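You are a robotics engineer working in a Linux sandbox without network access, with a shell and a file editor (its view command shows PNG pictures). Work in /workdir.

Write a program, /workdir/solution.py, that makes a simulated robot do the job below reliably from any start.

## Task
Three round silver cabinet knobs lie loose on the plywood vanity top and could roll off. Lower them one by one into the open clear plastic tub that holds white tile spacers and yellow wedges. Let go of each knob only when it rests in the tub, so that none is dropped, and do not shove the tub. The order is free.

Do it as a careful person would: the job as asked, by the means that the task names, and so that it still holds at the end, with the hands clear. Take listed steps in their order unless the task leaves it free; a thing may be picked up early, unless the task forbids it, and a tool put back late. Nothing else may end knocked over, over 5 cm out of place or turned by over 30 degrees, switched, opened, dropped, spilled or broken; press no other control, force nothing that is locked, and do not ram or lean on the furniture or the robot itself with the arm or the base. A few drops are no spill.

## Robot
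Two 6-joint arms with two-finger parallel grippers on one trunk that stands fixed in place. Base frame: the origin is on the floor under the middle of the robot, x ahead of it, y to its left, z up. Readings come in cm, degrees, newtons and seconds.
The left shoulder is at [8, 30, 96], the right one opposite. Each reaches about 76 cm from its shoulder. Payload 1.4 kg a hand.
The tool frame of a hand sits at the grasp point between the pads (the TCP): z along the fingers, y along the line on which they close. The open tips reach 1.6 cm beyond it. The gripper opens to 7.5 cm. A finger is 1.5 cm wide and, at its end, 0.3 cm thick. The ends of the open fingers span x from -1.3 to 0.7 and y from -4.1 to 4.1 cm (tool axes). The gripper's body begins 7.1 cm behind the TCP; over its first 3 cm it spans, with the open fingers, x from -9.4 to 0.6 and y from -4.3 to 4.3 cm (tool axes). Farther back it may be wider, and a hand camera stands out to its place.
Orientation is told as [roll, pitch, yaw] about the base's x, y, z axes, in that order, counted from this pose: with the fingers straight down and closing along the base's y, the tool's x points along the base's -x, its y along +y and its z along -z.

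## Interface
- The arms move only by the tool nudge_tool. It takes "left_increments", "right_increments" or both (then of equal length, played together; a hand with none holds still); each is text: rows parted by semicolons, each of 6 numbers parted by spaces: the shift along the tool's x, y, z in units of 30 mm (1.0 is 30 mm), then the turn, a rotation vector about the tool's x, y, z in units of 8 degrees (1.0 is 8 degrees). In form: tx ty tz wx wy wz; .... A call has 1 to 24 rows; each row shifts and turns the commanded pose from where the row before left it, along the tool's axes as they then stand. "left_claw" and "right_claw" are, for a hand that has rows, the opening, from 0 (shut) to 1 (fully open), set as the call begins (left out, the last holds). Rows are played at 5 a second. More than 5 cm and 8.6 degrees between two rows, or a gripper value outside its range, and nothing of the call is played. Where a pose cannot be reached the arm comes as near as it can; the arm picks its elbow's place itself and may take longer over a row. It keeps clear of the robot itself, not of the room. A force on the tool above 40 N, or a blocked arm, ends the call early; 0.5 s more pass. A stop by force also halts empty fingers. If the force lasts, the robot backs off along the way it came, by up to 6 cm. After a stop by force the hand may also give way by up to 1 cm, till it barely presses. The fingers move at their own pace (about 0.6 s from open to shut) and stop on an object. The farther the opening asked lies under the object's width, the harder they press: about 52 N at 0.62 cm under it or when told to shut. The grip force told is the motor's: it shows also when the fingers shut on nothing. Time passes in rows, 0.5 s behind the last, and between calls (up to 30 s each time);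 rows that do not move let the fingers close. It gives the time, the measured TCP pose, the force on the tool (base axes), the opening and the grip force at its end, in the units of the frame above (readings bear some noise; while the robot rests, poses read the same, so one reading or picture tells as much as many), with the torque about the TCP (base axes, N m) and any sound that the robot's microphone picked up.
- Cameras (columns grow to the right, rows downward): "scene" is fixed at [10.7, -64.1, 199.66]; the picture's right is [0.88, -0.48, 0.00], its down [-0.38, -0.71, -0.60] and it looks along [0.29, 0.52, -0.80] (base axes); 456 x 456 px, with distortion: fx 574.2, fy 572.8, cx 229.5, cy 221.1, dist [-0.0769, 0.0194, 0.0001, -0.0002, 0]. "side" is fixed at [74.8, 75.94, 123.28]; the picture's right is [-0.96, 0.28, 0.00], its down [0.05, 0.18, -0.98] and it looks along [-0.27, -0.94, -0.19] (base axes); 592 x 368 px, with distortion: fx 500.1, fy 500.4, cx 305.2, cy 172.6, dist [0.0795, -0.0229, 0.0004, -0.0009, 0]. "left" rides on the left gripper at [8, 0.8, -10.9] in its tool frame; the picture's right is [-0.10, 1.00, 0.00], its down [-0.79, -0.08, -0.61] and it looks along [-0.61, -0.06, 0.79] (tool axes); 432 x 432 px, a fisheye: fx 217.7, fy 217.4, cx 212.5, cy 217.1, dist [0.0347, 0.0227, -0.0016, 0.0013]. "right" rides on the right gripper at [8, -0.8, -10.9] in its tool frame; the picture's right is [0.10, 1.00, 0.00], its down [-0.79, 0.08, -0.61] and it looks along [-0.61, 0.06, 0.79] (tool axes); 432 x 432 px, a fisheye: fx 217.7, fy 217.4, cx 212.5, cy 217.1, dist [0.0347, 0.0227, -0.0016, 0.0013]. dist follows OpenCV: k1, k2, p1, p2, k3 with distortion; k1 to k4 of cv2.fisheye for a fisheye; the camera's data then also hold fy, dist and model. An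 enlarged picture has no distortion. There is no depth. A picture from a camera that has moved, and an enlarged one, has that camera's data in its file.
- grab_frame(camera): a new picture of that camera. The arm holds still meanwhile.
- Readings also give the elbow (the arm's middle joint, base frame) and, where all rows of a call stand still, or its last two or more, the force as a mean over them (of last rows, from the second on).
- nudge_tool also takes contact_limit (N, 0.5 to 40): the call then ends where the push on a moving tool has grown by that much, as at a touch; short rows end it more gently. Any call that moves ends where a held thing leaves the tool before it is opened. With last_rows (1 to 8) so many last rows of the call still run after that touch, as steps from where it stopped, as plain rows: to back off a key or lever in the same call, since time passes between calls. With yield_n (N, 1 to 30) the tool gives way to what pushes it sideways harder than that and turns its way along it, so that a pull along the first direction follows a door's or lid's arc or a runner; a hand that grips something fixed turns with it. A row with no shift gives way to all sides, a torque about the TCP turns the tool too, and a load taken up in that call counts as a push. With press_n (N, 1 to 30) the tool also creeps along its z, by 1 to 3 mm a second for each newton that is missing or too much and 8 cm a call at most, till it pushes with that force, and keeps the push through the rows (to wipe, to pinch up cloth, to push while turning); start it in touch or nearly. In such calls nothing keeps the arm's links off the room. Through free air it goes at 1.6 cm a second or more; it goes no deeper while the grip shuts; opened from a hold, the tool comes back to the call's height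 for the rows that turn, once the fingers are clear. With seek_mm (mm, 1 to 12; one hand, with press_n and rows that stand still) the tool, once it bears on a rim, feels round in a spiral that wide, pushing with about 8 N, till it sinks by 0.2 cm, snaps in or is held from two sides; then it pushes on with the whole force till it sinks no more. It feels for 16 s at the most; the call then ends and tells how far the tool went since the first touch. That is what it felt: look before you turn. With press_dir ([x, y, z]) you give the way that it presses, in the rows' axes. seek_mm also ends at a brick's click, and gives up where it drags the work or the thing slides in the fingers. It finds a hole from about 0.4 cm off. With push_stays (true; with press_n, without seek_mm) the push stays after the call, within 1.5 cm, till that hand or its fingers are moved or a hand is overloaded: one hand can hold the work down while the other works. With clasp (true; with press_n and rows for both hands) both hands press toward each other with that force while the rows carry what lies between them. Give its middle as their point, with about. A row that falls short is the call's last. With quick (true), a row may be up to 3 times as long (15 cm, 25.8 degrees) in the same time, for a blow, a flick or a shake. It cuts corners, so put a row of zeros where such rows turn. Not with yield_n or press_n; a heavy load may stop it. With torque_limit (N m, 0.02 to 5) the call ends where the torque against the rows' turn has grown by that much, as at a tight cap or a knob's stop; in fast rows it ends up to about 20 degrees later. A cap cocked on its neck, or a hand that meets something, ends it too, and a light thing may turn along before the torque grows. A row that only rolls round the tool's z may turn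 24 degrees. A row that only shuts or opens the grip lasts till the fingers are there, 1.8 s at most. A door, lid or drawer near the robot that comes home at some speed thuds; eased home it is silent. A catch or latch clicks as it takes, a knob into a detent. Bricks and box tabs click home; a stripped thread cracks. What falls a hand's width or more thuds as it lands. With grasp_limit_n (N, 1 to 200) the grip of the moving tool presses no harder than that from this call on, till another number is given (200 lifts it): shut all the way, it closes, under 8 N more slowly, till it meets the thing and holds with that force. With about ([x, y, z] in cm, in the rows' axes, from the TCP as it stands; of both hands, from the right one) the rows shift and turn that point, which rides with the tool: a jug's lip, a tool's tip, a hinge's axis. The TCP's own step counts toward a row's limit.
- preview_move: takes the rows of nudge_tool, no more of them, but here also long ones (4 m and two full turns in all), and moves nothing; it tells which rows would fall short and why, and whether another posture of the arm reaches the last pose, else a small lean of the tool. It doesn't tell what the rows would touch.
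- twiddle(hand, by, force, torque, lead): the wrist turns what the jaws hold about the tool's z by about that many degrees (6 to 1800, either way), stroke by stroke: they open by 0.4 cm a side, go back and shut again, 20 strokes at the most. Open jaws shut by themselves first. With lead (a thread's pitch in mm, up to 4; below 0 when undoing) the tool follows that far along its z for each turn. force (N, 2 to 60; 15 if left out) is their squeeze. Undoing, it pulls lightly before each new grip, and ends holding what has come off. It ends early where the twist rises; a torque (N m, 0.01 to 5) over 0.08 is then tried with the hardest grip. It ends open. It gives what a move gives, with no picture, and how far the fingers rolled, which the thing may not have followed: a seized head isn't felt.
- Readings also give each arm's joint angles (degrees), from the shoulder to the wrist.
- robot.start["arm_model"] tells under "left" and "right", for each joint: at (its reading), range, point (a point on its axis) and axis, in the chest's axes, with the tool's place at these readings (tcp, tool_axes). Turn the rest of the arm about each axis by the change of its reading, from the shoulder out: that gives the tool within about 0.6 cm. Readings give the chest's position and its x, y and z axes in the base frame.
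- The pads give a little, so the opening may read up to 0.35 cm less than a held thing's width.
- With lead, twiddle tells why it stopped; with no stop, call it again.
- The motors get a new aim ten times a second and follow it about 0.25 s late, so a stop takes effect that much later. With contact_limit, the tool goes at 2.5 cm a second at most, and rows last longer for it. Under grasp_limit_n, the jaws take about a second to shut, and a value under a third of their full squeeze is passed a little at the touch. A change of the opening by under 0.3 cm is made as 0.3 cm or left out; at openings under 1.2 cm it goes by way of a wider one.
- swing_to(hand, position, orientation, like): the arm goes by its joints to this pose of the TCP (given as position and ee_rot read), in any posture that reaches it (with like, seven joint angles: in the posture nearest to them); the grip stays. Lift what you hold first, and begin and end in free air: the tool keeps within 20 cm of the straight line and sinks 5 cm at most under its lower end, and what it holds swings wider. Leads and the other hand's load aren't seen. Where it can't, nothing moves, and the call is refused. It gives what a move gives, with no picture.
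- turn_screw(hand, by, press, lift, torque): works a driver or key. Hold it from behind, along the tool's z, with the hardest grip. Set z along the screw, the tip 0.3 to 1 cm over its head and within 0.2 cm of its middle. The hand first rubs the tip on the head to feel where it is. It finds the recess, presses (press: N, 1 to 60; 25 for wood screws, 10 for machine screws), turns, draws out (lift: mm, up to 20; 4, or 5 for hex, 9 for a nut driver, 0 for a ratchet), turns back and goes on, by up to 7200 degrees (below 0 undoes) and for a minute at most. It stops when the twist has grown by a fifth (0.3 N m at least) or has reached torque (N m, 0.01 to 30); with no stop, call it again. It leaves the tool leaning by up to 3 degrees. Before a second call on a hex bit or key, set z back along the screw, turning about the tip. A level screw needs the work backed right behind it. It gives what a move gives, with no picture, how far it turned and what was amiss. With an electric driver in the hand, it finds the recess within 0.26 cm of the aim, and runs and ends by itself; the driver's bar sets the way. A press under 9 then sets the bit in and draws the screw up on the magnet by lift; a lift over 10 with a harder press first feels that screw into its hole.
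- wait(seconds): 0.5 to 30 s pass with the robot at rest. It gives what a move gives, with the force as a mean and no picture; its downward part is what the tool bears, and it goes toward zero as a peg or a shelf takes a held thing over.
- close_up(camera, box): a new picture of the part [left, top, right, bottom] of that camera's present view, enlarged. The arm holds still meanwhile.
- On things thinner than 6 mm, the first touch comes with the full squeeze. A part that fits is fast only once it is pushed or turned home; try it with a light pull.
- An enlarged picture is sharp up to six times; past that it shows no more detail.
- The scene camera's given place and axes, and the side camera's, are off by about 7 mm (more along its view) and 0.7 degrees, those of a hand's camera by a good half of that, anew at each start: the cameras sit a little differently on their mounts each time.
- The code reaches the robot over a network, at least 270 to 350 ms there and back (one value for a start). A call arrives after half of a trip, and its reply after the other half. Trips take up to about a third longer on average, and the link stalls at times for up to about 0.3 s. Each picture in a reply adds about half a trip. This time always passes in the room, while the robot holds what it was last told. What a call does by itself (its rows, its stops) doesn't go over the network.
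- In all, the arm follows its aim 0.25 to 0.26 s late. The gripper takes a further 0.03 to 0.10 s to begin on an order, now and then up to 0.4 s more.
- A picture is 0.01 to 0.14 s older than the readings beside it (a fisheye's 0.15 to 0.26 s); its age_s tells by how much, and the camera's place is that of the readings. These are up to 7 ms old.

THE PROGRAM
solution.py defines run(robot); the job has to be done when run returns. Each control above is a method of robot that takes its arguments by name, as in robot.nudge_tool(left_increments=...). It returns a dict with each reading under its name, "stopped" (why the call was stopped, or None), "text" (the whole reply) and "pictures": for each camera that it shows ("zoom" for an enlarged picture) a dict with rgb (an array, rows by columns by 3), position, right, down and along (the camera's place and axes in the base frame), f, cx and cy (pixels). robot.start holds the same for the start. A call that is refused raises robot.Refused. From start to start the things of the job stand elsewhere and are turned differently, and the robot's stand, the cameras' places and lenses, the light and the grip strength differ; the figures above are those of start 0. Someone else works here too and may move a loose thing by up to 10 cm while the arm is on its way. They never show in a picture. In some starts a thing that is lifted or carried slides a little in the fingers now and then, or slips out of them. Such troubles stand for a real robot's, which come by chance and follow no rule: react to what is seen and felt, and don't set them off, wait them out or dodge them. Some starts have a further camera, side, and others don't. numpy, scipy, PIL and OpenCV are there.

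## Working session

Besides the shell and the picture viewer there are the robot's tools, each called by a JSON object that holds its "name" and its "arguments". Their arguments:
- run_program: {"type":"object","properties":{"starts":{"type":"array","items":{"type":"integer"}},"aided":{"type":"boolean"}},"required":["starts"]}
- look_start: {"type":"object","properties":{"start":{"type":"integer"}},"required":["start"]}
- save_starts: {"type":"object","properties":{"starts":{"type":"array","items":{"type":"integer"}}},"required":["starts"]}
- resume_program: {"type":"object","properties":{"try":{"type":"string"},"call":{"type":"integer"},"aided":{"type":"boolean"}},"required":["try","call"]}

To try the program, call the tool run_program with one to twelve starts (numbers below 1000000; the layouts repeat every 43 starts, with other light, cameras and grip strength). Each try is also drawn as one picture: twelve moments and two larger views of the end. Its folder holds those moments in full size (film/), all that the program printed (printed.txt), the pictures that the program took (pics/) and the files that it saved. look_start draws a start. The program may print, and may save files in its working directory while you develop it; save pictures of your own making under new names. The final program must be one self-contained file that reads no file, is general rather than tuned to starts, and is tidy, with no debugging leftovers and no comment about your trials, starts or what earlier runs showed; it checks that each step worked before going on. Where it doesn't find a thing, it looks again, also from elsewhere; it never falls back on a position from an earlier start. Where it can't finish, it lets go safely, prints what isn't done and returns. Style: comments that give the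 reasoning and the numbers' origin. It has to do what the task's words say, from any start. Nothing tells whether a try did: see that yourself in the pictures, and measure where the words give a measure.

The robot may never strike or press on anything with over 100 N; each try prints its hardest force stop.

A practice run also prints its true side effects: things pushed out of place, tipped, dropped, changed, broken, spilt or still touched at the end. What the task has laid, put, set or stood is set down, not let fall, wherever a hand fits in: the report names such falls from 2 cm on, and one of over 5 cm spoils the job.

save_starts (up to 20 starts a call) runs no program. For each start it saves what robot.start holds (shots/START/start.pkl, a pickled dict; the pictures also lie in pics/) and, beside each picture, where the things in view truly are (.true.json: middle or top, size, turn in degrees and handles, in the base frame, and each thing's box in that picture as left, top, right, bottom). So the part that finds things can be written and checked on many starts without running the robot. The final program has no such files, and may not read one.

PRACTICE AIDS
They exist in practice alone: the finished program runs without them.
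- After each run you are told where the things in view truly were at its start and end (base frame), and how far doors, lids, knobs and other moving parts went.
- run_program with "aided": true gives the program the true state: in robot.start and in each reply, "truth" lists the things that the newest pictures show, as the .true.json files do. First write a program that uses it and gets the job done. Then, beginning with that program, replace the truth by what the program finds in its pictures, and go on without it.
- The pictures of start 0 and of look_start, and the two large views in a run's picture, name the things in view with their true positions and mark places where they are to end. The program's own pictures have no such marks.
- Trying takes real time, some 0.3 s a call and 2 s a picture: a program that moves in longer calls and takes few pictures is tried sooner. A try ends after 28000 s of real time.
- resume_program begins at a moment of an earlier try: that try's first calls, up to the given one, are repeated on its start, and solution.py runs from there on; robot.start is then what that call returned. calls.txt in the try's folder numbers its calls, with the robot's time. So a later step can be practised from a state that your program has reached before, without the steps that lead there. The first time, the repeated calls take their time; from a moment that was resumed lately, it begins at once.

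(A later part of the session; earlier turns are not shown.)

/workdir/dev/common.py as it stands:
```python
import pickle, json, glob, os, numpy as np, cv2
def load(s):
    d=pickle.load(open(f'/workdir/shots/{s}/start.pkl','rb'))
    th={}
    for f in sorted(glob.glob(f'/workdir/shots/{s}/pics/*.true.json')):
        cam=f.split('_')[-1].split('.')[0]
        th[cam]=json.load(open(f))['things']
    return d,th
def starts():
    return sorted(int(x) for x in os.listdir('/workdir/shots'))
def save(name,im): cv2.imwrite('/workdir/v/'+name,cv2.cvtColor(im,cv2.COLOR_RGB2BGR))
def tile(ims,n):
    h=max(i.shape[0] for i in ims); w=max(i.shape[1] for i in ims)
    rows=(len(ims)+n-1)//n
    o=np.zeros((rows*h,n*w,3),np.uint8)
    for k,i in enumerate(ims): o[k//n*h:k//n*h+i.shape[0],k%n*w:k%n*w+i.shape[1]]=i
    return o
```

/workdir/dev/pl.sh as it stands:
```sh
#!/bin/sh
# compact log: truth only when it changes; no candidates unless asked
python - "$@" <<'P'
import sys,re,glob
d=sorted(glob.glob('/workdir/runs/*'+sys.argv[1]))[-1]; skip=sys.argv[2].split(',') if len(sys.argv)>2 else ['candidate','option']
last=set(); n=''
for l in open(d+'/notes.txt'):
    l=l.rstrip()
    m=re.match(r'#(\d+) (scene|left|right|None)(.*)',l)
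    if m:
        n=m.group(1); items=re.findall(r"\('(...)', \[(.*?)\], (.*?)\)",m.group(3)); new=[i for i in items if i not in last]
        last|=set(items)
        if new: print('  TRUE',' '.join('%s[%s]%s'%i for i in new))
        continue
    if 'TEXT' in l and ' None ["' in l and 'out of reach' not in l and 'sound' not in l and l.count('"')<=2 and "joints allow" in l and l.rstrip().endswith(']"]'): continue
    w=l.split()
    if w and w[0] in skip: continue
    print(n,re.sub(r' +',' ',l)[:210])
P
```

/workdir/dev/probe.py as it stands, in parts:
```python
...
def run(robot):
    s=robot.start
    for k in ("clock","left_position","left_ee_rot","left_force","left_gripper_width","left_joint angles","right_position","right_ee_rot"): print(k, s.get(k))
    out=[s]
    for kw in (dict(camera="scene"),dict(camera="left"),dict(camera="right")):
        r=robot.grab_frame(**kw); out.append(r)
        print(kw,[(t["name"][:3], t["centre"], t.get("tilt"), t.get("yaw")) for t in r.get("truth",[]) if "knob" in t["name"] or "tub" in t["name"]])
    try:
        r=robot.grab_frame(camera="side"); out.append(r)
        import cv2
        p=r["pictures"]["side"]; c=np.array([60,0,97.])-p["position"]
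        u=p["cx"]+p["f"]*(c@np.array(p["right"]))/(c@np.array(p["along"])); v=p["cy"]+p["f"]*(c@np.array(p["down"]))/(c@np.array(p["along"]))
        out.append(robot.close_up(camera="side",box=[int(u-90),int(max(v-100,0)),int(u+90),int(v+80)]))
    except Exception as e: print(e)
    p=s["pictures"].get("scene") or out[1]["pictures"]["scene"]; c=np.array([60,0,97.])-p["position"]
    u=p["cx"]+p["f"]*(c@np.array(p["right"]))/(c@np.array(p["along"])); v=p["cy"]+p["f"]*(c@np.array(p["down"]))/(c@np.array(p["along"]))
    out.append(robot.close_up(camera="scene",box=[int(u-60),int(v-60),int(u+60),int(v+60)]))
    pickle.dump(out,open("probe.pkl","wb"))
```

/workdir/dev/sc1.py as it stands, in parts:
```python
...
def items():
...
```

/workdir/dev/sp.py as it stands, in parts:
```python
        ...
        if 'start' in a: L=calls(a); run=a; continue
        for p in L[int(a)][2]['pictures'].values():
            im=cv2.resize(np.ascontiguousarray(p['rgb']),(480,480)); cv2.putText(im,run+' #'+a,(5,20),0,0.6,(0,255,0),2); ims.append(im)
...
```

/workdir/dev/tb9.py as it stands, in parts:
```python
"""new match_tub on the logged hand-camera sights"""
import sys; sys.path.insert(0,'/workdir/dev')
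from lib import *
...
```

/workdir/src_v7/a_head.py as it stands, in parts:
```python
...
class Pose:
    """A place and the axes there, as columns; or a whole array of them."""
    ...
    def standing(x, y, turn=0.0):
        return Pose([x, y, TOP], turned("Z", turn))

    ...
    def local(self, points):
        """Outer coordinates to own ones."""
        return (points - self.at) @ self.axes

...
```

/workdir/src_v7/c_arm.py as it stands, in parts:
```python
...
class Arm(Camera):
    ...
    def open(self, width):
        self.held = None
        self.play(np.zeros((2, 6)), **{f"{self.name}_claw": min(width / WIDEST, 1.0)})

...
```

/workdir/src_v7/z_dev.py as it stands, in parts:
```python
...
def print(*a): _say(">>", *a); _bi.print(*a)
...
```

```bash
cd /workdir && dev/pl.sh 049_start65 candidate,via | cut -c1-200
```

```text
  TRUE cab[60.3, 19.9, 90.8]0 cle[63.8, 1.7, 93.5]107.0 cab[61.0, -12.1, 90.8]0 cab[46.8, -6.1, 90.8]0
1  mount left True [-0.55 0.31 0.64]
5  mount right True [0.15 0.05 0.04]
10  box <[ 52.25 -22.75 89.6 ] yaw95 ax[0. 0.]> 0.63
11  tub scene <[62.47 2.85 89.6 ] yaw108 ax[0. 0.]> 0.55
14  ways <[59.1 20.64 89.6 ] yaw0 ax[0. 0.]> [('left', None, 1.19), ('right', None, -inf)]
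14  ways <[45.78 -4.86 89.6 ] yaw-0 ax[ 0. -0.]> [('left', None, 1.19), ('right', None, 1.48)]
14  ways <[ 59.72 -10.63 89.6 ] yaw0 ax[0. 0.]> [('left', None, -inf), ('right', None, 0.84)]
14  task <[59.1 20.64 89.6 ] yaw0 ax[0. 0.]> left None [-2.25 -2.4 3.26] 0 65.95
14  task <[45.78 -4.86 89.6 ] yaw-0 ax[ 0. -0.]> left None [-3. 2.4 3.26] 0 63.10
14  task <[ 59.72 -10.63 89.6 ] yaw0 ax[0. 0.]> right None [ 1.5 -1.6 3.09] 0 67.23
14  pick right <[ 59.64 -10.63 89.6 ] h-3 t40.0> 1.35
18  sight right <[ 60.96 -12.54 88.74] yaw0 ax[ 1.4 -0.1]> 0.54 <[ 57.52 -8.63 102.05] h0 t46.4>
19  learnt [-1.51 1.93 0.78] [-0.02 -1.12 -0.06]
19  pick right <[ 59.64 -10.63 89.6 ] h-3 t40.0> 1.35
23  sight right <[ 59.77 -10.33 89.65] yaw0 ax[ 0.1 -0.1]> 0.61 <[ 59.92 -10.45 95.91] h0 t46.0>
23  learnt [-1.57 1.63 0.73] [ 0.04 -1.22 -0.13]
24  sight right <[ 59.72 -10.64 89.58] yaw0 ax[ 0. -0.]> 0.60 <[ 59.85 -10.75 95.85] h-0 t46.1>
24  pick right <[ 59.65 -10.64 89.6 ] h-3 t40.0> 1.36
26  sight right <[ 59.69 -10.58 89.64] yaw0 ax[ 0.1 -0.1]> 0.64 <[ 59.92 -10.64 93.2 ] h-1 t43.4>
28  sight right <[ 59.65 -10.57 89.64] yaw0 ax[-0. 0.]> 0.60 <[ 59.83 -10.6 91.45] h-2 t41.5>
32  sight right <[ 59.71 -10.62 89.61] yaw0 ax[-0.2 -0. ]> 0.57 <[ 59.59 -10.54 89.8 ] h-2 t40.3>
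32  rim [-0.22 -0.08 -0.07] [-0.05 0.08 0.2 ] [-0.29 -0.03 -1.13]
32  shut 2.86
32  shut 2.81
  TRUE cab[60.7, -12.1, 91.3]0
36  held [-0.22 -0.01 -0.09] 0.33 0.29 2.81
36  ways <[59.1 20.64 89.6 ] yaw0 ax[0. 0.]> [('left', None, 0.58), ('right', None, -inf), ('left', 4, 0.94), ('right', 0, -inf)]
36  ways <[45.78 -4.86 89.6 ] yaw-0 ax[ 0. -0.]> [('left', None, 0.58), ('right', None, 1.18)]
36  drop [ 0.75 -2.4 2.88] <[64.61 4.33 93.01] h20 t56.5> <[ 64.51 4.27 100.93] h21 t63.2> 1.22
  TRUE cab[57.6, -0.3, 102.2]22
40  held [-0.23 -0.01 -0.08] 0.22 0.36 2.81
41  tub sight <[62.79 3.26 89.46] yaw107 ax[0.3 0.2]> 0.71 <[62.47 2.85 89.6 ] yaw108 ax[0. 0.]> <[ 56.85 1.32 101.21] h21 t63.1> 1.50
41  learnt [-1.94 1.18 0.78] [ 0.05 -1.39 -0.1 ]
41  ways <[59.1 20.64 89.6 ] yaw0 ax[0. 0.]> [('left', None, 0.58), ('right', None, -inf), ('left', 4, 0.8), ('right', 0, -inf)]
41  ways <[45.78 -4.86 89.6 ] yaw-0 ax[ 0. -0.]> [('left', None, 0.58), ('right', None, 1.05)]
41  drop [ 1.5 -3.2 3.15] <[65.21 5.3 93.39] h20 t62.5> <[ 65.09 5.23 101.04] h21 t68.9> 0.18
  TRUE cab[65.9, 4.2, 102.1]28
44  tub sight <[62.57 2.54 89.59] yaw108 ax[0.2 0.3]> 0.67 <[62.47 2.85 89.6 ] yaw107 ax[0. 0.]> <[ 65.06 5.16 101.25] h21 t68.6> 0.97
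44  learnt [-2.08 1.45 0.81] [-0.01 -1.61 0.03]
44  drop [ 1.5 -3.2 3.15] <[65.2 5.31 93.39] h20 t62.5> <[ 65.09 5.23 101.04] h21 t68.9> 0.17
  TRUE cab[66.3, 3.8, 98.9]25
52  tub sight <[62.33 2.97 89.77] yaw108 ax[-0. -0.5]> 0.75 <[62.47 2.85 89.6 ] yaw108 ax[0. 0.]> <[65.08 5.21 98.19] h21 t66.0> 0.00
52  learnt [-1.94 1.39 0.62] [ 0.13 -1.47 -0.27]
  TRUE cab[66.3, 3.8, 98.8]25
54  tub sight <[62.44 2.89 89.51] yaw108 ax[ 0.1 -0.2]> 0.75 <[62.47 2.85 89.6 ] yaw108 ax[0. 0.]> <[65.22 5.19 97.83] h21 t65.8> 0.00
54  learnt [-1.93 1.37 0.72] [ 0.2 -1.52 -0.42]
55  held [-0.19 -0.03 -0.12] 0.32 0.32 2.81
55  lower [65.23 5.18 97.92] [0.1 0.2 0.21] 4.46 0.00
55  lower [65.22 5.22 97.46] [ 0.12 0.16 -0.33] 4.00 -0.00
55  lower [65.24 5.21 96.53] [ 0.1 0.17 -0.4 ] 3.09 0.01
55  lower [65.25 5.18 95.52] [ 0.08 0.19 -0.38] 2.09 0.02
55  lower [65.34 5.19 94.84] [-0.03 0.18 -0.4 ] 1.42 0.12
55  lower [65.25 5.19 94.27] [ 0.05 0.16 -0.3 ] 0.86 0.04
55  lower [65.24 5.21 94.29] [ 0.05 0.14 -0.61] 0.88 0.05
55  lower [65.19 5.23 93.68] [ 0.09 0.11 -0.29] 0.28 0.01
55  lower [65.21 5.25 93.72] [ 0.06 0.09 -0.54] 0.32 0.04
55  lower [65.18 5.25 93.49] [ 0.08 0.08 -0.5 ] 0.09 0.01
55  lower [65.16 5.18 93.11] [ 0.08 0.15 -0.32] -0.28 -0.01
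55  lower [65.13 5.22 93.11] [ 0.1 0.1 -0.52] -0.28 -0.01
55  lower [65.15 5.19 92.9 ] [ 0.07 0.12 -0.51] -0.49 0.01
55  lower [65.21 5.22 92.89] [-0. 0.09 -0.7 ] -0.50 0.08
  TRUE cab[66.5, 4.0, 93.7]11
71  stowed <[65.34 5.23 92.74] yaw23 ax[-19.9 -6.3]> <[65.82 5.31 92.15] yaw0 ax[-0.6 1.2]> 0.28
72  look 0
79  box <[ 52.25 -22.75 89.6 ] yaw95 ax[0. 0.]> 0.63
80  tub scene <[62.46 2.85 89.6 ] yaw108 ax[0. 0.]> 0.56
80  stayed 57.69 0.00
82  ways <[59.1 20.65 89.6 ] yaw0 ax[0. 0.]> [('left', None, 0.3), ('right', None, -inf), ('left', 4, 0.26), ('right', 0, -inf)]
82  ways <[45.79 -4.85 89.6 ] yaw0 ax[0. 0.]> [('left', None, 0.3), ('right', None, 0.52), ('left', 1, 0.31), ('right', 1, 0.09)]
82  task <[59.1 20.65 89.6 ] yaw0 ax[0. 0.]> left None [-3. -2.4 2.98] 0 66.47
82  task <[45.79 -4.85 89.6 ] yaw0 ax[0. 0.]> right None [ 0. -0. 2.93] 0 65.33
82  pick left <[59.03 20.67 89.6 ] h-10 t40.0> 2.50
82  pick left <[59.03 20.67 89.6 ] h-10 t40.0> 2.50
85  sight left <[58.87 21.91 89.3 ] yaw-0 ax[ 0.4 -1.5]> 0.57 <[59.01 20.88 95.82] h-10 t46.2>
85  learnt [-1.31 0.8 0.32] [ 0.76 -0.52 -0.8 ]
86  sight left <[59.17 20.65 89.57] yaw0 ax[-0.1 -0.3]> 0.58 <[59.21 19.75 96.15] h-11 t46.8>
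86  pick left <[59.09 20.63 89.6 ] h-10 t40.0> 2.50
93  sight left <[59.21 20.82 89.68] yaw-0 ax[0.1 0. ]> 0.58 <[59.27 20.64 92.98] h-10 t43.6>
95  sight left <[59.21 20.89 89.53] yaw-0 ax[0. 0.]> 0.55 <[59.46 20.7 92.31] h-10 t43.1>
98  sight left <[59.2 20.89 89.58] yaw0 ax[ 0. -0.1]> 0.40 <[59.05 20.95 89.7 ] h-10 t40.1>
98  rim [-0.3 -0.04 -0.12] [-0.08 0.05 0.11] [-0.05 0.21 -0.85]
98  shut 3.07
98  shut 3.02
  TRUE cab[60.2, 20.1, 92.1]1
103  held [-0.29 -0. -0.12] 0.29 0.36 3.02
103  ways <[45.79 -4.85 89.6 ] yaw0 ax[0. 0.]> [('left', None, 0.39), ('right', None, 0.52), ('left', 1, 0.31), ('right', 1, 0.18)]
103  drop [-2.25 -2.4 3.26] <[65.54 1.46 93.34] h-6 t58.0> <[ 65.43 1.52 100.88] h-7 t64.2> 0.49
  TRUE cab[57.9, 1.8, 101.2]22
107  held [-0.31 -0. -0.12] 0.41 0.35 3.02
108  tub sight <[62.83 2.48 89.73] yaw107 ax[-0.2 -0. ]> 0.70 <[62.47 2.85 89.6 ] yaw108 ax[0. 0.]> <[ 57.22 2.57 100.37] h-7 t62.9> 1.50
108  learnt [-1.65 1.17 0.24] [ 0.98 -0.42 -1.04]
108  ways <[45.79 -4.85 89.6 ] yaw0 ax[0. 0.]> [('left', None, 0.37), ('right', None, 0.38), ('left', 1, 0.17), ('right', 1, 0.16)]
108  drop [-3.75 -2.4 3.08] <[65.96 -0.18 93.27] h-56 t64.0> <[ 65.83 -0.13 100.99] h-54 t69.6> 0.08
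  TRUE cab[66.5, -0.5, 102.2]30
111  tub sight <[62.4 2.81 89.68] yaw108 ax[-0. 0.1]> 0.38 <[62.47 2.85 89.6 ] yaw107 ax[0. 0.]> <[ 65.55 0.09 101.18] h-54 t69.8> 0.99
111  learnt [-1.58 1.2 0.16] [ 0.97 -0.35 -0.99]
111  drop [-3.75 -2.4 3.08] <[65.99 -0.14 93.27] h-56 t64.0> <[ 65.86 -0.1 100.99] h-54 t69.6> 0.09
  TRUE cab[66.8, -0.8, 99.3]27
114  tub sight <[62.51 2.74 89.56] yaw107 ax[ 0.2 -0.2]> 0.55 <[62.47 2.85 89.6 ] yaw108 ax[0. 0.]> <[65.92 -0.18 98.25] h-54 t67.3> 0.00
114  learnt [-1.65 1.33 0.22] [ 0.94 -0.56 -0.96]
  TRUE cab[66.9, -0.8, 97.5]26
116  tub sight <[62.43 2.86 89.59] yaw107 ax[ 0.3 -0. ]> 0.51 <[62.47 2.85 89.6 ] yaw107 ax[0. 0.]> <[65.91 -0.05 96.49] h-55 t66.0> 0.00
116  learnt [-1.64 1.32 0.24] [ 0.86 -0.72 -0.8 ]
117  held [-0.31 0. -0.1 ] 0.25 0.38 3.02
117  lower [65.91 -0.06 96.5 ] [ 0.26 -0.12 -0.51] 3.19 0.00
117  lower [66.01 -0.13 95.65] [ 0.15 -0.05 -0.66] 2.35 0.06
117  lower [66. -0.11 94.54] [ 0.15 -0.06 -0.33] 1.26 0.00
117  lower [66. -0.17 94.45] [ 0.13 -0. -0.66] 1.17 0.06
117  lower [65.99 -0.16 94. ] [ 0.13 -0.01 -0.6 ] 0.72 0.05
117  lower [65.97 -0.21 93.66] [ 0.13 0.05 -0.5 ] 0.39 0.07
117  lower [65.96 -0.18 93.45] [ 0.14 0.02 -0.48] 0.18 0.02
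117  lower [66.08 -0.19 93.35] [ 0.01 0.03 -0.59] 0.08 0.10
117  lower [66.14 -0.21 93.3 ] [-0.06 0.06 -0.73] 0.02 0.16
  TRUE cab[67.2, -0.1, 91.6]17 cab[65.8, 3.6, 91.7]55
128  stowed <[66.26 -0.38 93.25] yaw-44 ax[-13.4 19.4]> <[66.26 0.47 93.67] h169 t69.2> 0.12
129  look 0
137  box <[ 52.25 -22.75 89.6 ] yaw95 ax[0. 0.]> 0.63
138  tub scene <[62.87 3.27 89.6 ] yaw106 ax[0. 0.]> 0.09
138  stayed 47.69 0.00
139  ways <[45.79 -4.86 89.6 ] yaw0 ax[0. 0.]> [('left', None, 0.02), ('right', None, 0.24), ('left', 1, 0.03), ('right', 1, -0.19)]
139  task <[45.79 -4.86 89.6 ] yaw0 ax[0. 0.]> right None [-0.75 -0. 2.87] 0 65.16
139  pick right <[45.73 -4.89 89.6 ] h32 t40.0> 2.50
139  pick right <[45.73 -4.89 89.6 ] h32 t40.0> 2.50
143  sight right <[45.11 -4.71 89.66] yaw-0 ax[ 0. -0.9]> 0.60 <[46.01 -5.04 95.51] h32 t47.2>
143  learnt [-1.26 1.3 0.66] [ 0.63 -1.13 -0.87]
144  sight right <[45.79 -4.85 89.59] yaw0 ax[ 0.1 -0.1]> 0.60 <[46.69 -5.12 95.45] h31 t46.8>
144  pick right <[45.74 -4.9 89.6 ] h32 t40.0> 2.50
150  sight right <[45.86 -5.01 89.66] yaw0 ax[-0.1 -0. ]> 0.57 <[45.85 -4.73 93.21] h32 t44.5>
152  sight right <[45.77 -5.09 89.58] yaw0 ax[0.3 0.2]> 0.52 <[45.91 -5.05 91.72] h32 t42.5>
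159  sight right <[45.79 -4.95 89.6 ] yaw0 ax[-0.1 -0.3]> 0.41 <[45.86 -5. 89.81] h32 t40.5>
159  rim [-0.1 0.08 -0.16] [ 0.13 -0.02 0.21] [-0.48 -0.35 -1. ]
165  sight right <[45.77 -4.96 89.62] yaw0 ax[-0. 0.1]> 0.45 <[45.84 -4.9 90.47] h32 t41.1>
168  sight right <[45.77 -4.93 89.59] yaw0 ax[ 0. -0.1]> 0.41 <[45.77 -4.94 89.83] h32 t40.4>
168  rim [-0.1 0.01 -0.12] [0.07 0.03 0.25] [-0.15 -0.16 -0.58]
171  sight right <[45.74 -4.93 89.66] yaw0 ax[-0.1 0.1]> 0.43 <[45.73 -4.94 90.35] h32 t40.9>
175  sight right <[45.81 -4.93 89.53] yaw0 ax[ 0.1 -0.2]> 0.42 <[45.66 -5.03 89.75] h32 t40.1>
175  rim [-0.26 0.01 -0.02] [-0.09 -0.07 0.22] [-0.19 -0.04 -0.66]
175  shut 2.87
175  shut 2.81
  TRUE cab[46.7, -6.1, 92.3]2
179  held [-0.3 -0. -0.01] 0.83 0.34 2.81
179  drop [-0.75 -0. 2.87] <[62.57 2.11 92.85] h20 t49.0> <[ 62.48 2.05 100.78] h21 t56.1> 0.40
  TRUE cab[55.6, -2.1, 102.2]16
184  held [-0.26 -0.01 -0.06] 0.48 0.33 2.81
185  tub sight <[62.34 2.41 89.58] yaw107 ax[-2.4 0.5]> 0.46 <[62.47 2.85 89.6 ] yaw107 ax[0. 0.]> <[ 54.98 -0.83 101.11] h21 t56.1> 1.50
185  learnt [-0.74 1.65 0.87] [ 0.27 0.65 -0.13]
185  drop [-0.75 -0. 2.87] <[62.6 2.12 92.78] h20 t46.0> <[ 62.52 2.08 100.71] h21 t53.1> 0.89
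  TRUE cab[62.3, 0.9, 101.7]15
187  tub sight <[62.59 2.58 90.07] yaw107 ax[-2. -0.3]> 0.44 <[62.47 2.85 89.6 ] yaw107 ax[0. 0.]> <[ 62.24 2.22 100.91] h21 t53.2> 0.75
187  learnt [-0.56 1.96 0.4 ] [0.09 2.22 0.19]
187  drop [-0.75 -0. 2.87] <[62.6 2.12 92.78] h20 t46.0> <[ 62.52 2.08 100.71] h21 t53.1> 1.04
  TRUE cab[62.6, 0.4, 99.7]14
190  tub sight <[62.55 2.82 89.57] yaw107 ax[0.3 0.5]> 0.45 <[62.47 2.85 89.6 ] yaw107 ax[0. 0.]> <[62.61 2.05 98.47] h21 t50.8> 0.00
190  learnt [-0.67 1.93 0.43] [-0.1 1.88 0.42]
  TRUE cab[62.7, 0.3, 97.7]12
192  tub sight <[62.47 2.97 89.5 ] yaw107 ax[0.6 0.5]> 0.45 <[62.47 2.85 89.6 ] yaw107 ax[0. 0.]> <[62.54 1.95 96.41] h21 t49.0> 0.00
192  learnt [-0.74 1.76 0.52] [-0.23 1.25 0.57]
193  held [-0.26 -0.01 -0.07] 0.34 0.32 2.81
193  lower [62.48 1.77 96.49] [ 0.25 -0.03 -0.54] 3.64 0.00
193  lower [62.54 1.71 95.13] [ 0.17 0.02 -0.18] 2.30 0.03
193  lower [62.48 1.75 94.72] [ 0.21 -0.04 -0.54] 1.90 0.00
193  lower [62.46 1.73 93.88] [ 0.2 -0.02 -0.33] 1.07 -0.00
193  lower [62.51 1.82 93.65] [ 0.14 -0.12 -0.46] 0.84 0.09
193  lower [62.54 1.78 93.62] [ 0.1 -0.09 -0.71] 0.81 0.11
193  lower [62.56 1.84 93.63] [ 0.06 -0.16 -0.99] 0.82 0.16
193  lower [62.69 1.85 93.58] [-0.09 -0.18 -1.21] 0.77 0.27
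193 >> Setback: the knob did not come to rest on the wedges.
  TRUE cab[46.4, -6.5, 96.2]9
208  tub scene <[62.92 3.28 89.6 ] yaw106 ax[0. 0.]> 0.09
208  stayed 47.06 0.00
208  drop [-0.75 -0. 2.87] <[62.6 2.12 92.78] h20 t46.0> <[ 62.52 2.07 100.71] h21 t53.1> 0.87
  TRUE cab[55.0, -2.6, 102.0]15
211  held [-0.25 -0.01 -0.07] 0.46 0.32 2.81
212  tub sight <[62.35 3.1 89.1 ] yaw107 ax[ 0.1 -0.2]> 0.49 <[62.47 2.85 89.6 ] yaw107 ax[0. 0.]> <[ 54.83 -0.97 100.78] h22 t53.0> 1.50
212  learnt [-0.65 1.54 1.02] [-0.13 1.2 0.43]
212  drop [-0.75 -0. 2.87] <[62.62 2.13 92.77] h20 t46.0> <[ 62.54 2.08 100.7 ] h21 t53.1> 0.96
  TRUE cab[62.3, 1.0, 101.7]15
214  tub sight <[62.56 2.6 90.2 ] yaw107 ax[-1.3 -0.6]> 0.44 <[62.47 2.85 89.6 ] yaw107 ax[0. 0.]> <[ 62.35 2.19 100.97] h21 t53.2> 0.83
214  learnt [-0.54 1.88 0.42] [-0.07 2.36 0.39]
214  drop [-0.75 -0. 2.87] <[62.62 2.13 92.77] h20 t46.0> <[ 62.54 2.08 100.7 ] h21 t53.1> 1.06
  TRUE cab[62.5, 0.5, 99.6]14
217  tub sight <[62.56 2.82 89.56] yaw107 ax[0.5 0.5]> 0.44 <[62.47 2.85 89.6 ] yaw107 ax[0. 0.]> <[62.6 2.03 98.33] h21 t50.8> 0.00
217  learnt [-0.7 1.85 0.45] [-0.22 1.81 0.57]
  TRUE cab[62.8, 0.6, 97.5]12
219  tub sight <[62.48 2.87 89.57] yaw106 ax[0.6 0.4]> 0.45 <[62.47 2.85 89.6 ] yaw107 ax[0. 0.]> <[62.58 2.14 96.24] h21 t49.0> 0.00
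219  learnt [-0.76 1.8 0.48] [-0.3 1.27 0.66]
220  held [-0.25 -0.01 -0.07] 0.19 0.29 2.81
220  lower [62.52 2.08 96.26] [ 0.14 -0.13 -0.68] 3.41 0.00
220  lower [62.5 2.09 94.92] [ 0.14 -0.15 -0.34] 2.10 0.01
220  lower [62.47 2. 94.21] [ 0.15 -0.07 -0.33] 1.40 -0.03
220  lower [62.4 2.03 93.88] [ 0.2 -0.11 -0.47] 1.08 -0.04
220  lower [62.45 2. 93.53] [ 0.14 -0.09 -0.47] 0.73 0.00
220  lower [62.47 2.16 93.54] [ 0.11 -0.26 -0.73] 0.74 0.09
220  lower [62.58 2.11 93.6 ] [-0.02 -0.22 -1.03] 0.79 0.19
220  lower [62.63 2.12 93.53] [-0.09 -0.23 -1.23] 0.73 0.25
220  lower [62.7 2.14 93.58] [-0.17 -0.27 -1.52] 0.77 0.33
220 >> Setback: the knob did not come to rest on the wedges.
  TRUE cab[67.2, -0.1, 91.5]17 cab[46.4, -6.6, 96.2]9
235  tub scene <[62.93 3.31 89.6 ] yaw106 ax[0. 0.]> 0.09
235  stayed 48.00 0.00
235  drop [ 3. -0. 3.29] <[61.56 5.71 93.22] h30 t47.5> <[ 61.46 5.65 100.74] h30 t54.2> -0.07
  TRUE cab[54.5, -0.4, 102.2]16
238  held [-0.25 -0.01 -0.06] 0.19 0.39 2.81
239  tub sight <[62.27 3.15 89.07] yaw107 ax[-0. 0.4]> 0.47 <[62.47 2.85 89.6 ] yaw106 ax[0. 0.]> <[ 54.27 1.43 100.94] h31 t54.1> 1.50
239  learnt [-0.56 1.44 1. ] [-0.45 1.14 0.87]
239  drop [ 3. -0. 3.29] <[61.52 5.7 93.22] h30 t47.5> <[ 61.42 5.64 100.74] h30 t54.2> -0.11
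  TRUE cab[61.3, 4.1, 101.7]16
241  tub sight <[62.5 2.77 90.16] yaw108 ax[-1.2 -0.9]> 0.41 <[62.47 2.85 89.6 ] yaw107 ax[0. 0.]> <[ 61.26 5.48 101.02] h31 t54.3> 0.83
241  learnt [-0.41 1.67 0.42] [-0.37 2.35 0.77]
241  drop [ 3. -0. 3.29] <[61.47 5.67 93.19] h40 t46.0> <[ 61.38 5.61 100.7 ] h39 t52.7> 0.19
  TRUE cab[61.3, 4.3, 99.3]13
244  tub sight <[62.63 2.58 89.58] yaw107 ax[0.5 0.7]> 0.44 <[62.47 2.85 89.6 ] yaw108 ax[0. 0.]> <[61.43 5.59 98.14] h39 t50.1> 0.00
244  learnt [-0.64 1.86 0.46] [-0.48 1.71 0.92]
  TRUE cab[61.5, 4.2, 97.1]10
246  tub sight <[62.56 2.85 89.6 ] yaw107 ax[0.7 0.5]> 0.41 <[62.47 2.85 89.6 ] yaw107 ax[0. 0.]> <[61.37 5.71 95.93] h40 t48.1> 0.00
246  learnt [-0.79 1.82 0.47] [-0.45 1.01 0.9 ]
247  held [-0.26 -0.01 -0.07] 0.46 0.40 2.81
247  lower [61.21 5.66 95.93] [ 0.26 -0.08 -0.1 ] 2.68 0.00
247  lower [61.33 5.77 95.34] [ 0.14 -0.2 -0.4 ] 2.10 0.09
247  lower [61.3 5.73 94.15] [ 0.15 -0.17 0.09] 0.92 0.00
247  lower [61.23 5.64 93.8 ] [ 0.21 -0.09 0.13] 0.59 -0.05
247  lower [61.25 5.6 93.81] [ 0.18 -0.05 -0.08] 0.60 -0.00
247  lower [61.39 5.73 93.61] [ 0.03 -0.18 -0.08] 0.39 0.14
247  lower [61.53 5.77 93.68] [-0.12 -0.22 -0.35] 0.45 0.23
  TRUE cab[67.2, -0.1, 91.5]16 cab[65.9, 3.6, 91.7]54 cab[62.5, 4.4, 92.7]89
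256  stowed <[61.67 5.87 93.52] yaw8 ax[-5.5 -5.4]> <[63.34 4.73 93.52] h100 t65.2> 0.21
257  look 0
264  box <[ 52.25 -22.75 89.6 ] yaw95 ax[0. 0.]> 0.63
265  tub scene <[63.12 3.32 89.6 ] yaw107 ax[0. 0.]> 0.08
265  stayed 45.50 0.00
266 >> 3 of 3 knobs were set down in the tub.
```

View /workdir/runs/049_start65/film.png

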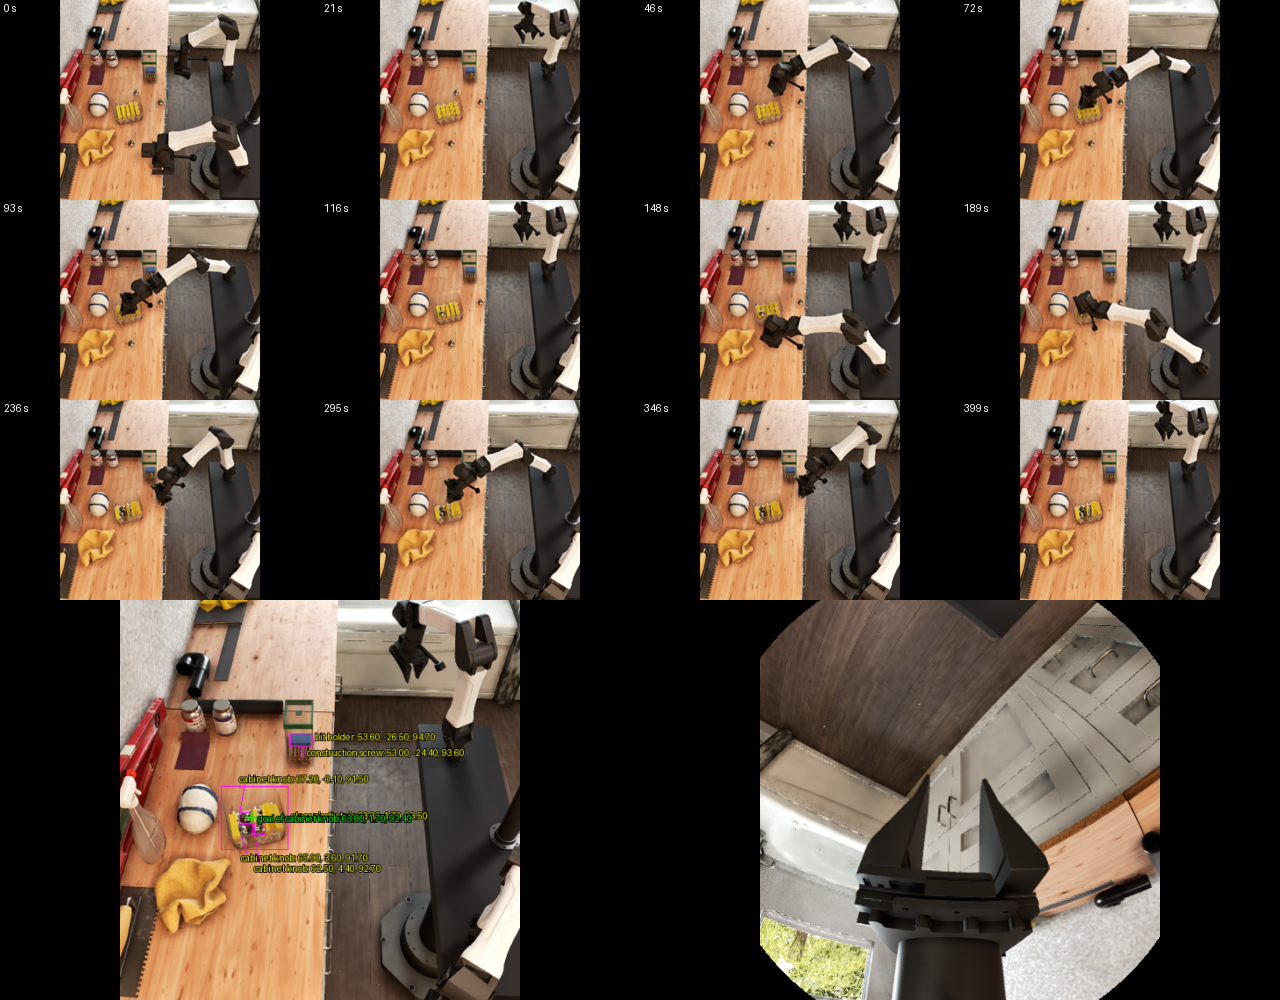

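```bash
cd /workdir && cat dev/sp.py | head -30; python - <<'EOF'
import pickle,sys,cv2,numpy as np
sys.path.insert(0,'/workdir/dev')
from common import *
L=pickle.load(open('/workdir/runs/049_start65/log.pkl','rb')); n=0; ims=[]
for e in L[1:]:
    if e[0]=='note': continue
    n+=1
    if n in (11,72,80,114,116,117,128,129,257):
        for k,p in e[2]['pictures'].items():
            im=cv2.resize(np.array(p['rgb']),(456,456)); cv2.putText(im,str(n),(5,20),0,0.7,(0,255,0),2); ims.append(im)
    if 117<n<128: print(n,e[0],{k:(v if 'incr' not in k else v[:60]) for k,v in e[1].items()},e[2]['left_position'],e[2]['left_force'],e[2]['left_gripper_width'],e[2]['clock'])
    if n in(11,72,116,129):
        print(n,[(t['name'],t['centre'],t.get('tilt')) for t in e[2]['truth'] if t['name'] in('wedge',)])
save('a.png',tile(ims,3))
EOF
```

```text
from lib import *
import sys
def calls(run):
    d=sorted(glob.glob('/workdir/runs/*'+run))[-1]
    return [e for e in pickle.load(open(d+'/log.pkl','rb')) if e[0]!='note']
if __name__=='__main__':
    ims=[]; run=None
    for a in sys.argv[2:]:
        if 'start' in a: L=calls(a); run=a; continue
        for p in L[int(a)][2]['pictures'].values():
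            im=cv2.resize(np.ascontiguousarray(p['rgb']),(480,480)); cv2.putText(im,run+' #'+a,(5,20),0,0.6,(0,255,0),2); ims.append(im)
    save('a.png',tile(ims,int(sys.argv[1])))
11 []
72 []
116 []
118 nudge_tool {'left_increments': '0.10495 -0.00484 0.04897 0.01024 0.03105 -0.01888; 0.10476 -'} [66.95, -0.54, 96.72] [5.2, -2.9, 1.2] 3.02 179.9
119 nudge_tool {'left_increments': '0.12544 -0.00566 0.05873 0.01225 0.03713 -0.02258; 0.10728 -'} [66.96, -0.53, 95.63] [-11.9, 4.8, -1.6] 3.02 181.2
120 nudge_tool {'left_increments': '0.12457 -0.00541 0.05867 0.01217 0.03691 -0.02244'} [66.96, -0.59, 95.54] [2.4, 0.0, 0.8] 3.02 182.2
121 nudge_tool {'left_increments': '0.11568 -0.00501 0.05451 0.01131 0.03428 -0.02084'} [66.96, -0.58, 95.09] [-8.8, 3.6, -0.9] 3.02 183.3
122 nudge_tool {'left_increments': '0.07104 -0.00303 0.03355 0.00695 0.02106 -0.01280'} [66.95, -0.64, 94.76] [-15.9, 6.1, -2.2] 3.02 184.3
123 nudge_tool {'left_increments': '0.05941 -0.00252 0.02808 0.00581 0.01762 -0.01071'} [66.94, -0.61, 94.55] [-0.1, 0.8, 0.7] 3.02 185.4
124 nudge_tool {'left_increments': '0.05942 -0.00252 0.02808 0.00581 0.01762 -0.01071'} [67.05, -0.61, 94.45] [3.8, -1.1, 2.4] 3.02 186.4
125 nudge_tool {'left_increments': '0.05943 -0.00252 0.02809 0.00581 0.01762 -0.01071'} [67.11, -0.63, 94.39] [-12.6, 4.6, -1.9] 3.02 187.4
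126 nudge_tool {'left_increments': '0.00000 0.00000 0.00000 0.00000 0.00000 0.00000; 0.00000 0.0', 'left_claw': 0.5066666666666666} [67.16, -0.6, 94.45] [0.0, 1.4, -0.2] 3.84 189.5
127 nudge_tool {'left_increments': '-0.28701 -0.00098 -0.15662 -0.03442 -0.09256 0.05761; -0.288'} [66.92, -0.54, 100.0] [9.0, -3.1, 0.2] 3.84 191.9
129 []
```

View /workdir/v/a.png

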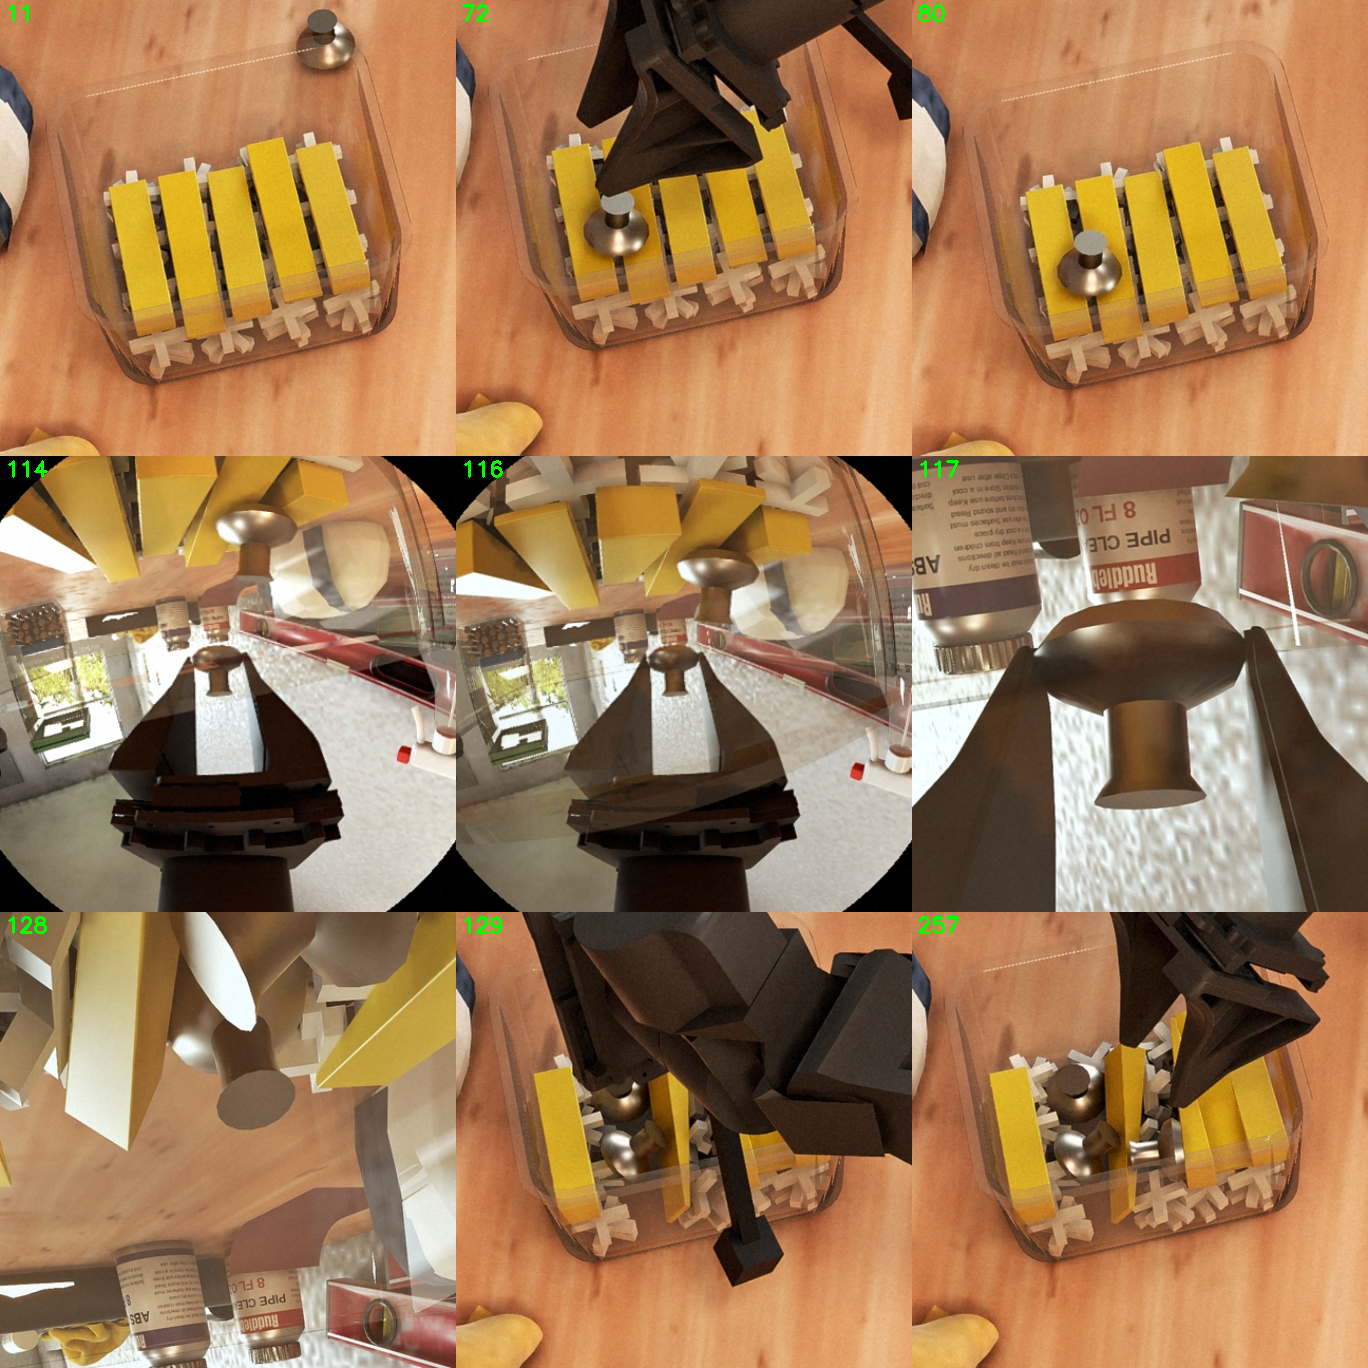

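```bash
cd /workdir && python - <<'EOF'
import sys; sys.path.insert(0,'/workdir/dev')
from lib import *
import collections
seen={}
for s in starts():
    d,th=load(s)
    for cam,T in th.items():
        tt=[t for t in T if 'tub' in t['name']]
        if not tt: continue
        k=[k for k in tt[0] if k in('centre','middle')][0]
        P=Pose.standing(*tt[0][k][:2],tt[0]['yaw'])
        for t in T:
            if k not in t: continue
            l=P.local(np.array(t[k]))
            if np.all(np.abs(l[:2])<7) and 'tub' not in t['name']:
                key=(t['name'],round(l[0]/0.8),round(l[1]/0.8),round(l[2]/0.5))
                seen.setdefault(key,[]).append((l,t.get('size'),(t.get('yaw',0)-tt[0]['yaw'])%360,t.get('tilt')))
for key in sorted(seen):
    v=seen[key]; print(key[0],len(v),np.mean([a[0] for a in v],0),np.std([a[0] for a in v],0),v[0][1],np.round([a[2] for a in v][:4]),v[0][3])
print(tt[0]); print([t for t in T if 'knob' in t['name']][:1])
EOF
grep -l "tipped" runs/*/*.txt 2>/dev/null | head; ls runs/049_start65
```

```text
{'name': 'clear plastic tub', 'centre': [59.3, 0.3, 93.5], 'size': [13.5, 15.0, 7.8], 'yaw': -170.0, 'tilt': 0, 'foot_top_z': [89.6, 97.4], 'box': [255, 197, 304, 236]}
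[{'name': 'cabinet knob', 'centre': [56.0, 26.3, 90.8], 'size': [3.2, 3.2, 2.5], 'yaw': -86.0, 'tilt': 0, 'foot_top_z': [89.6, 92.1], 'box': [279, 251, 290, 263]}]
calls.txt
film
film.png
log.pkl
notes.txt
pics
printed.txt
solution.py
```

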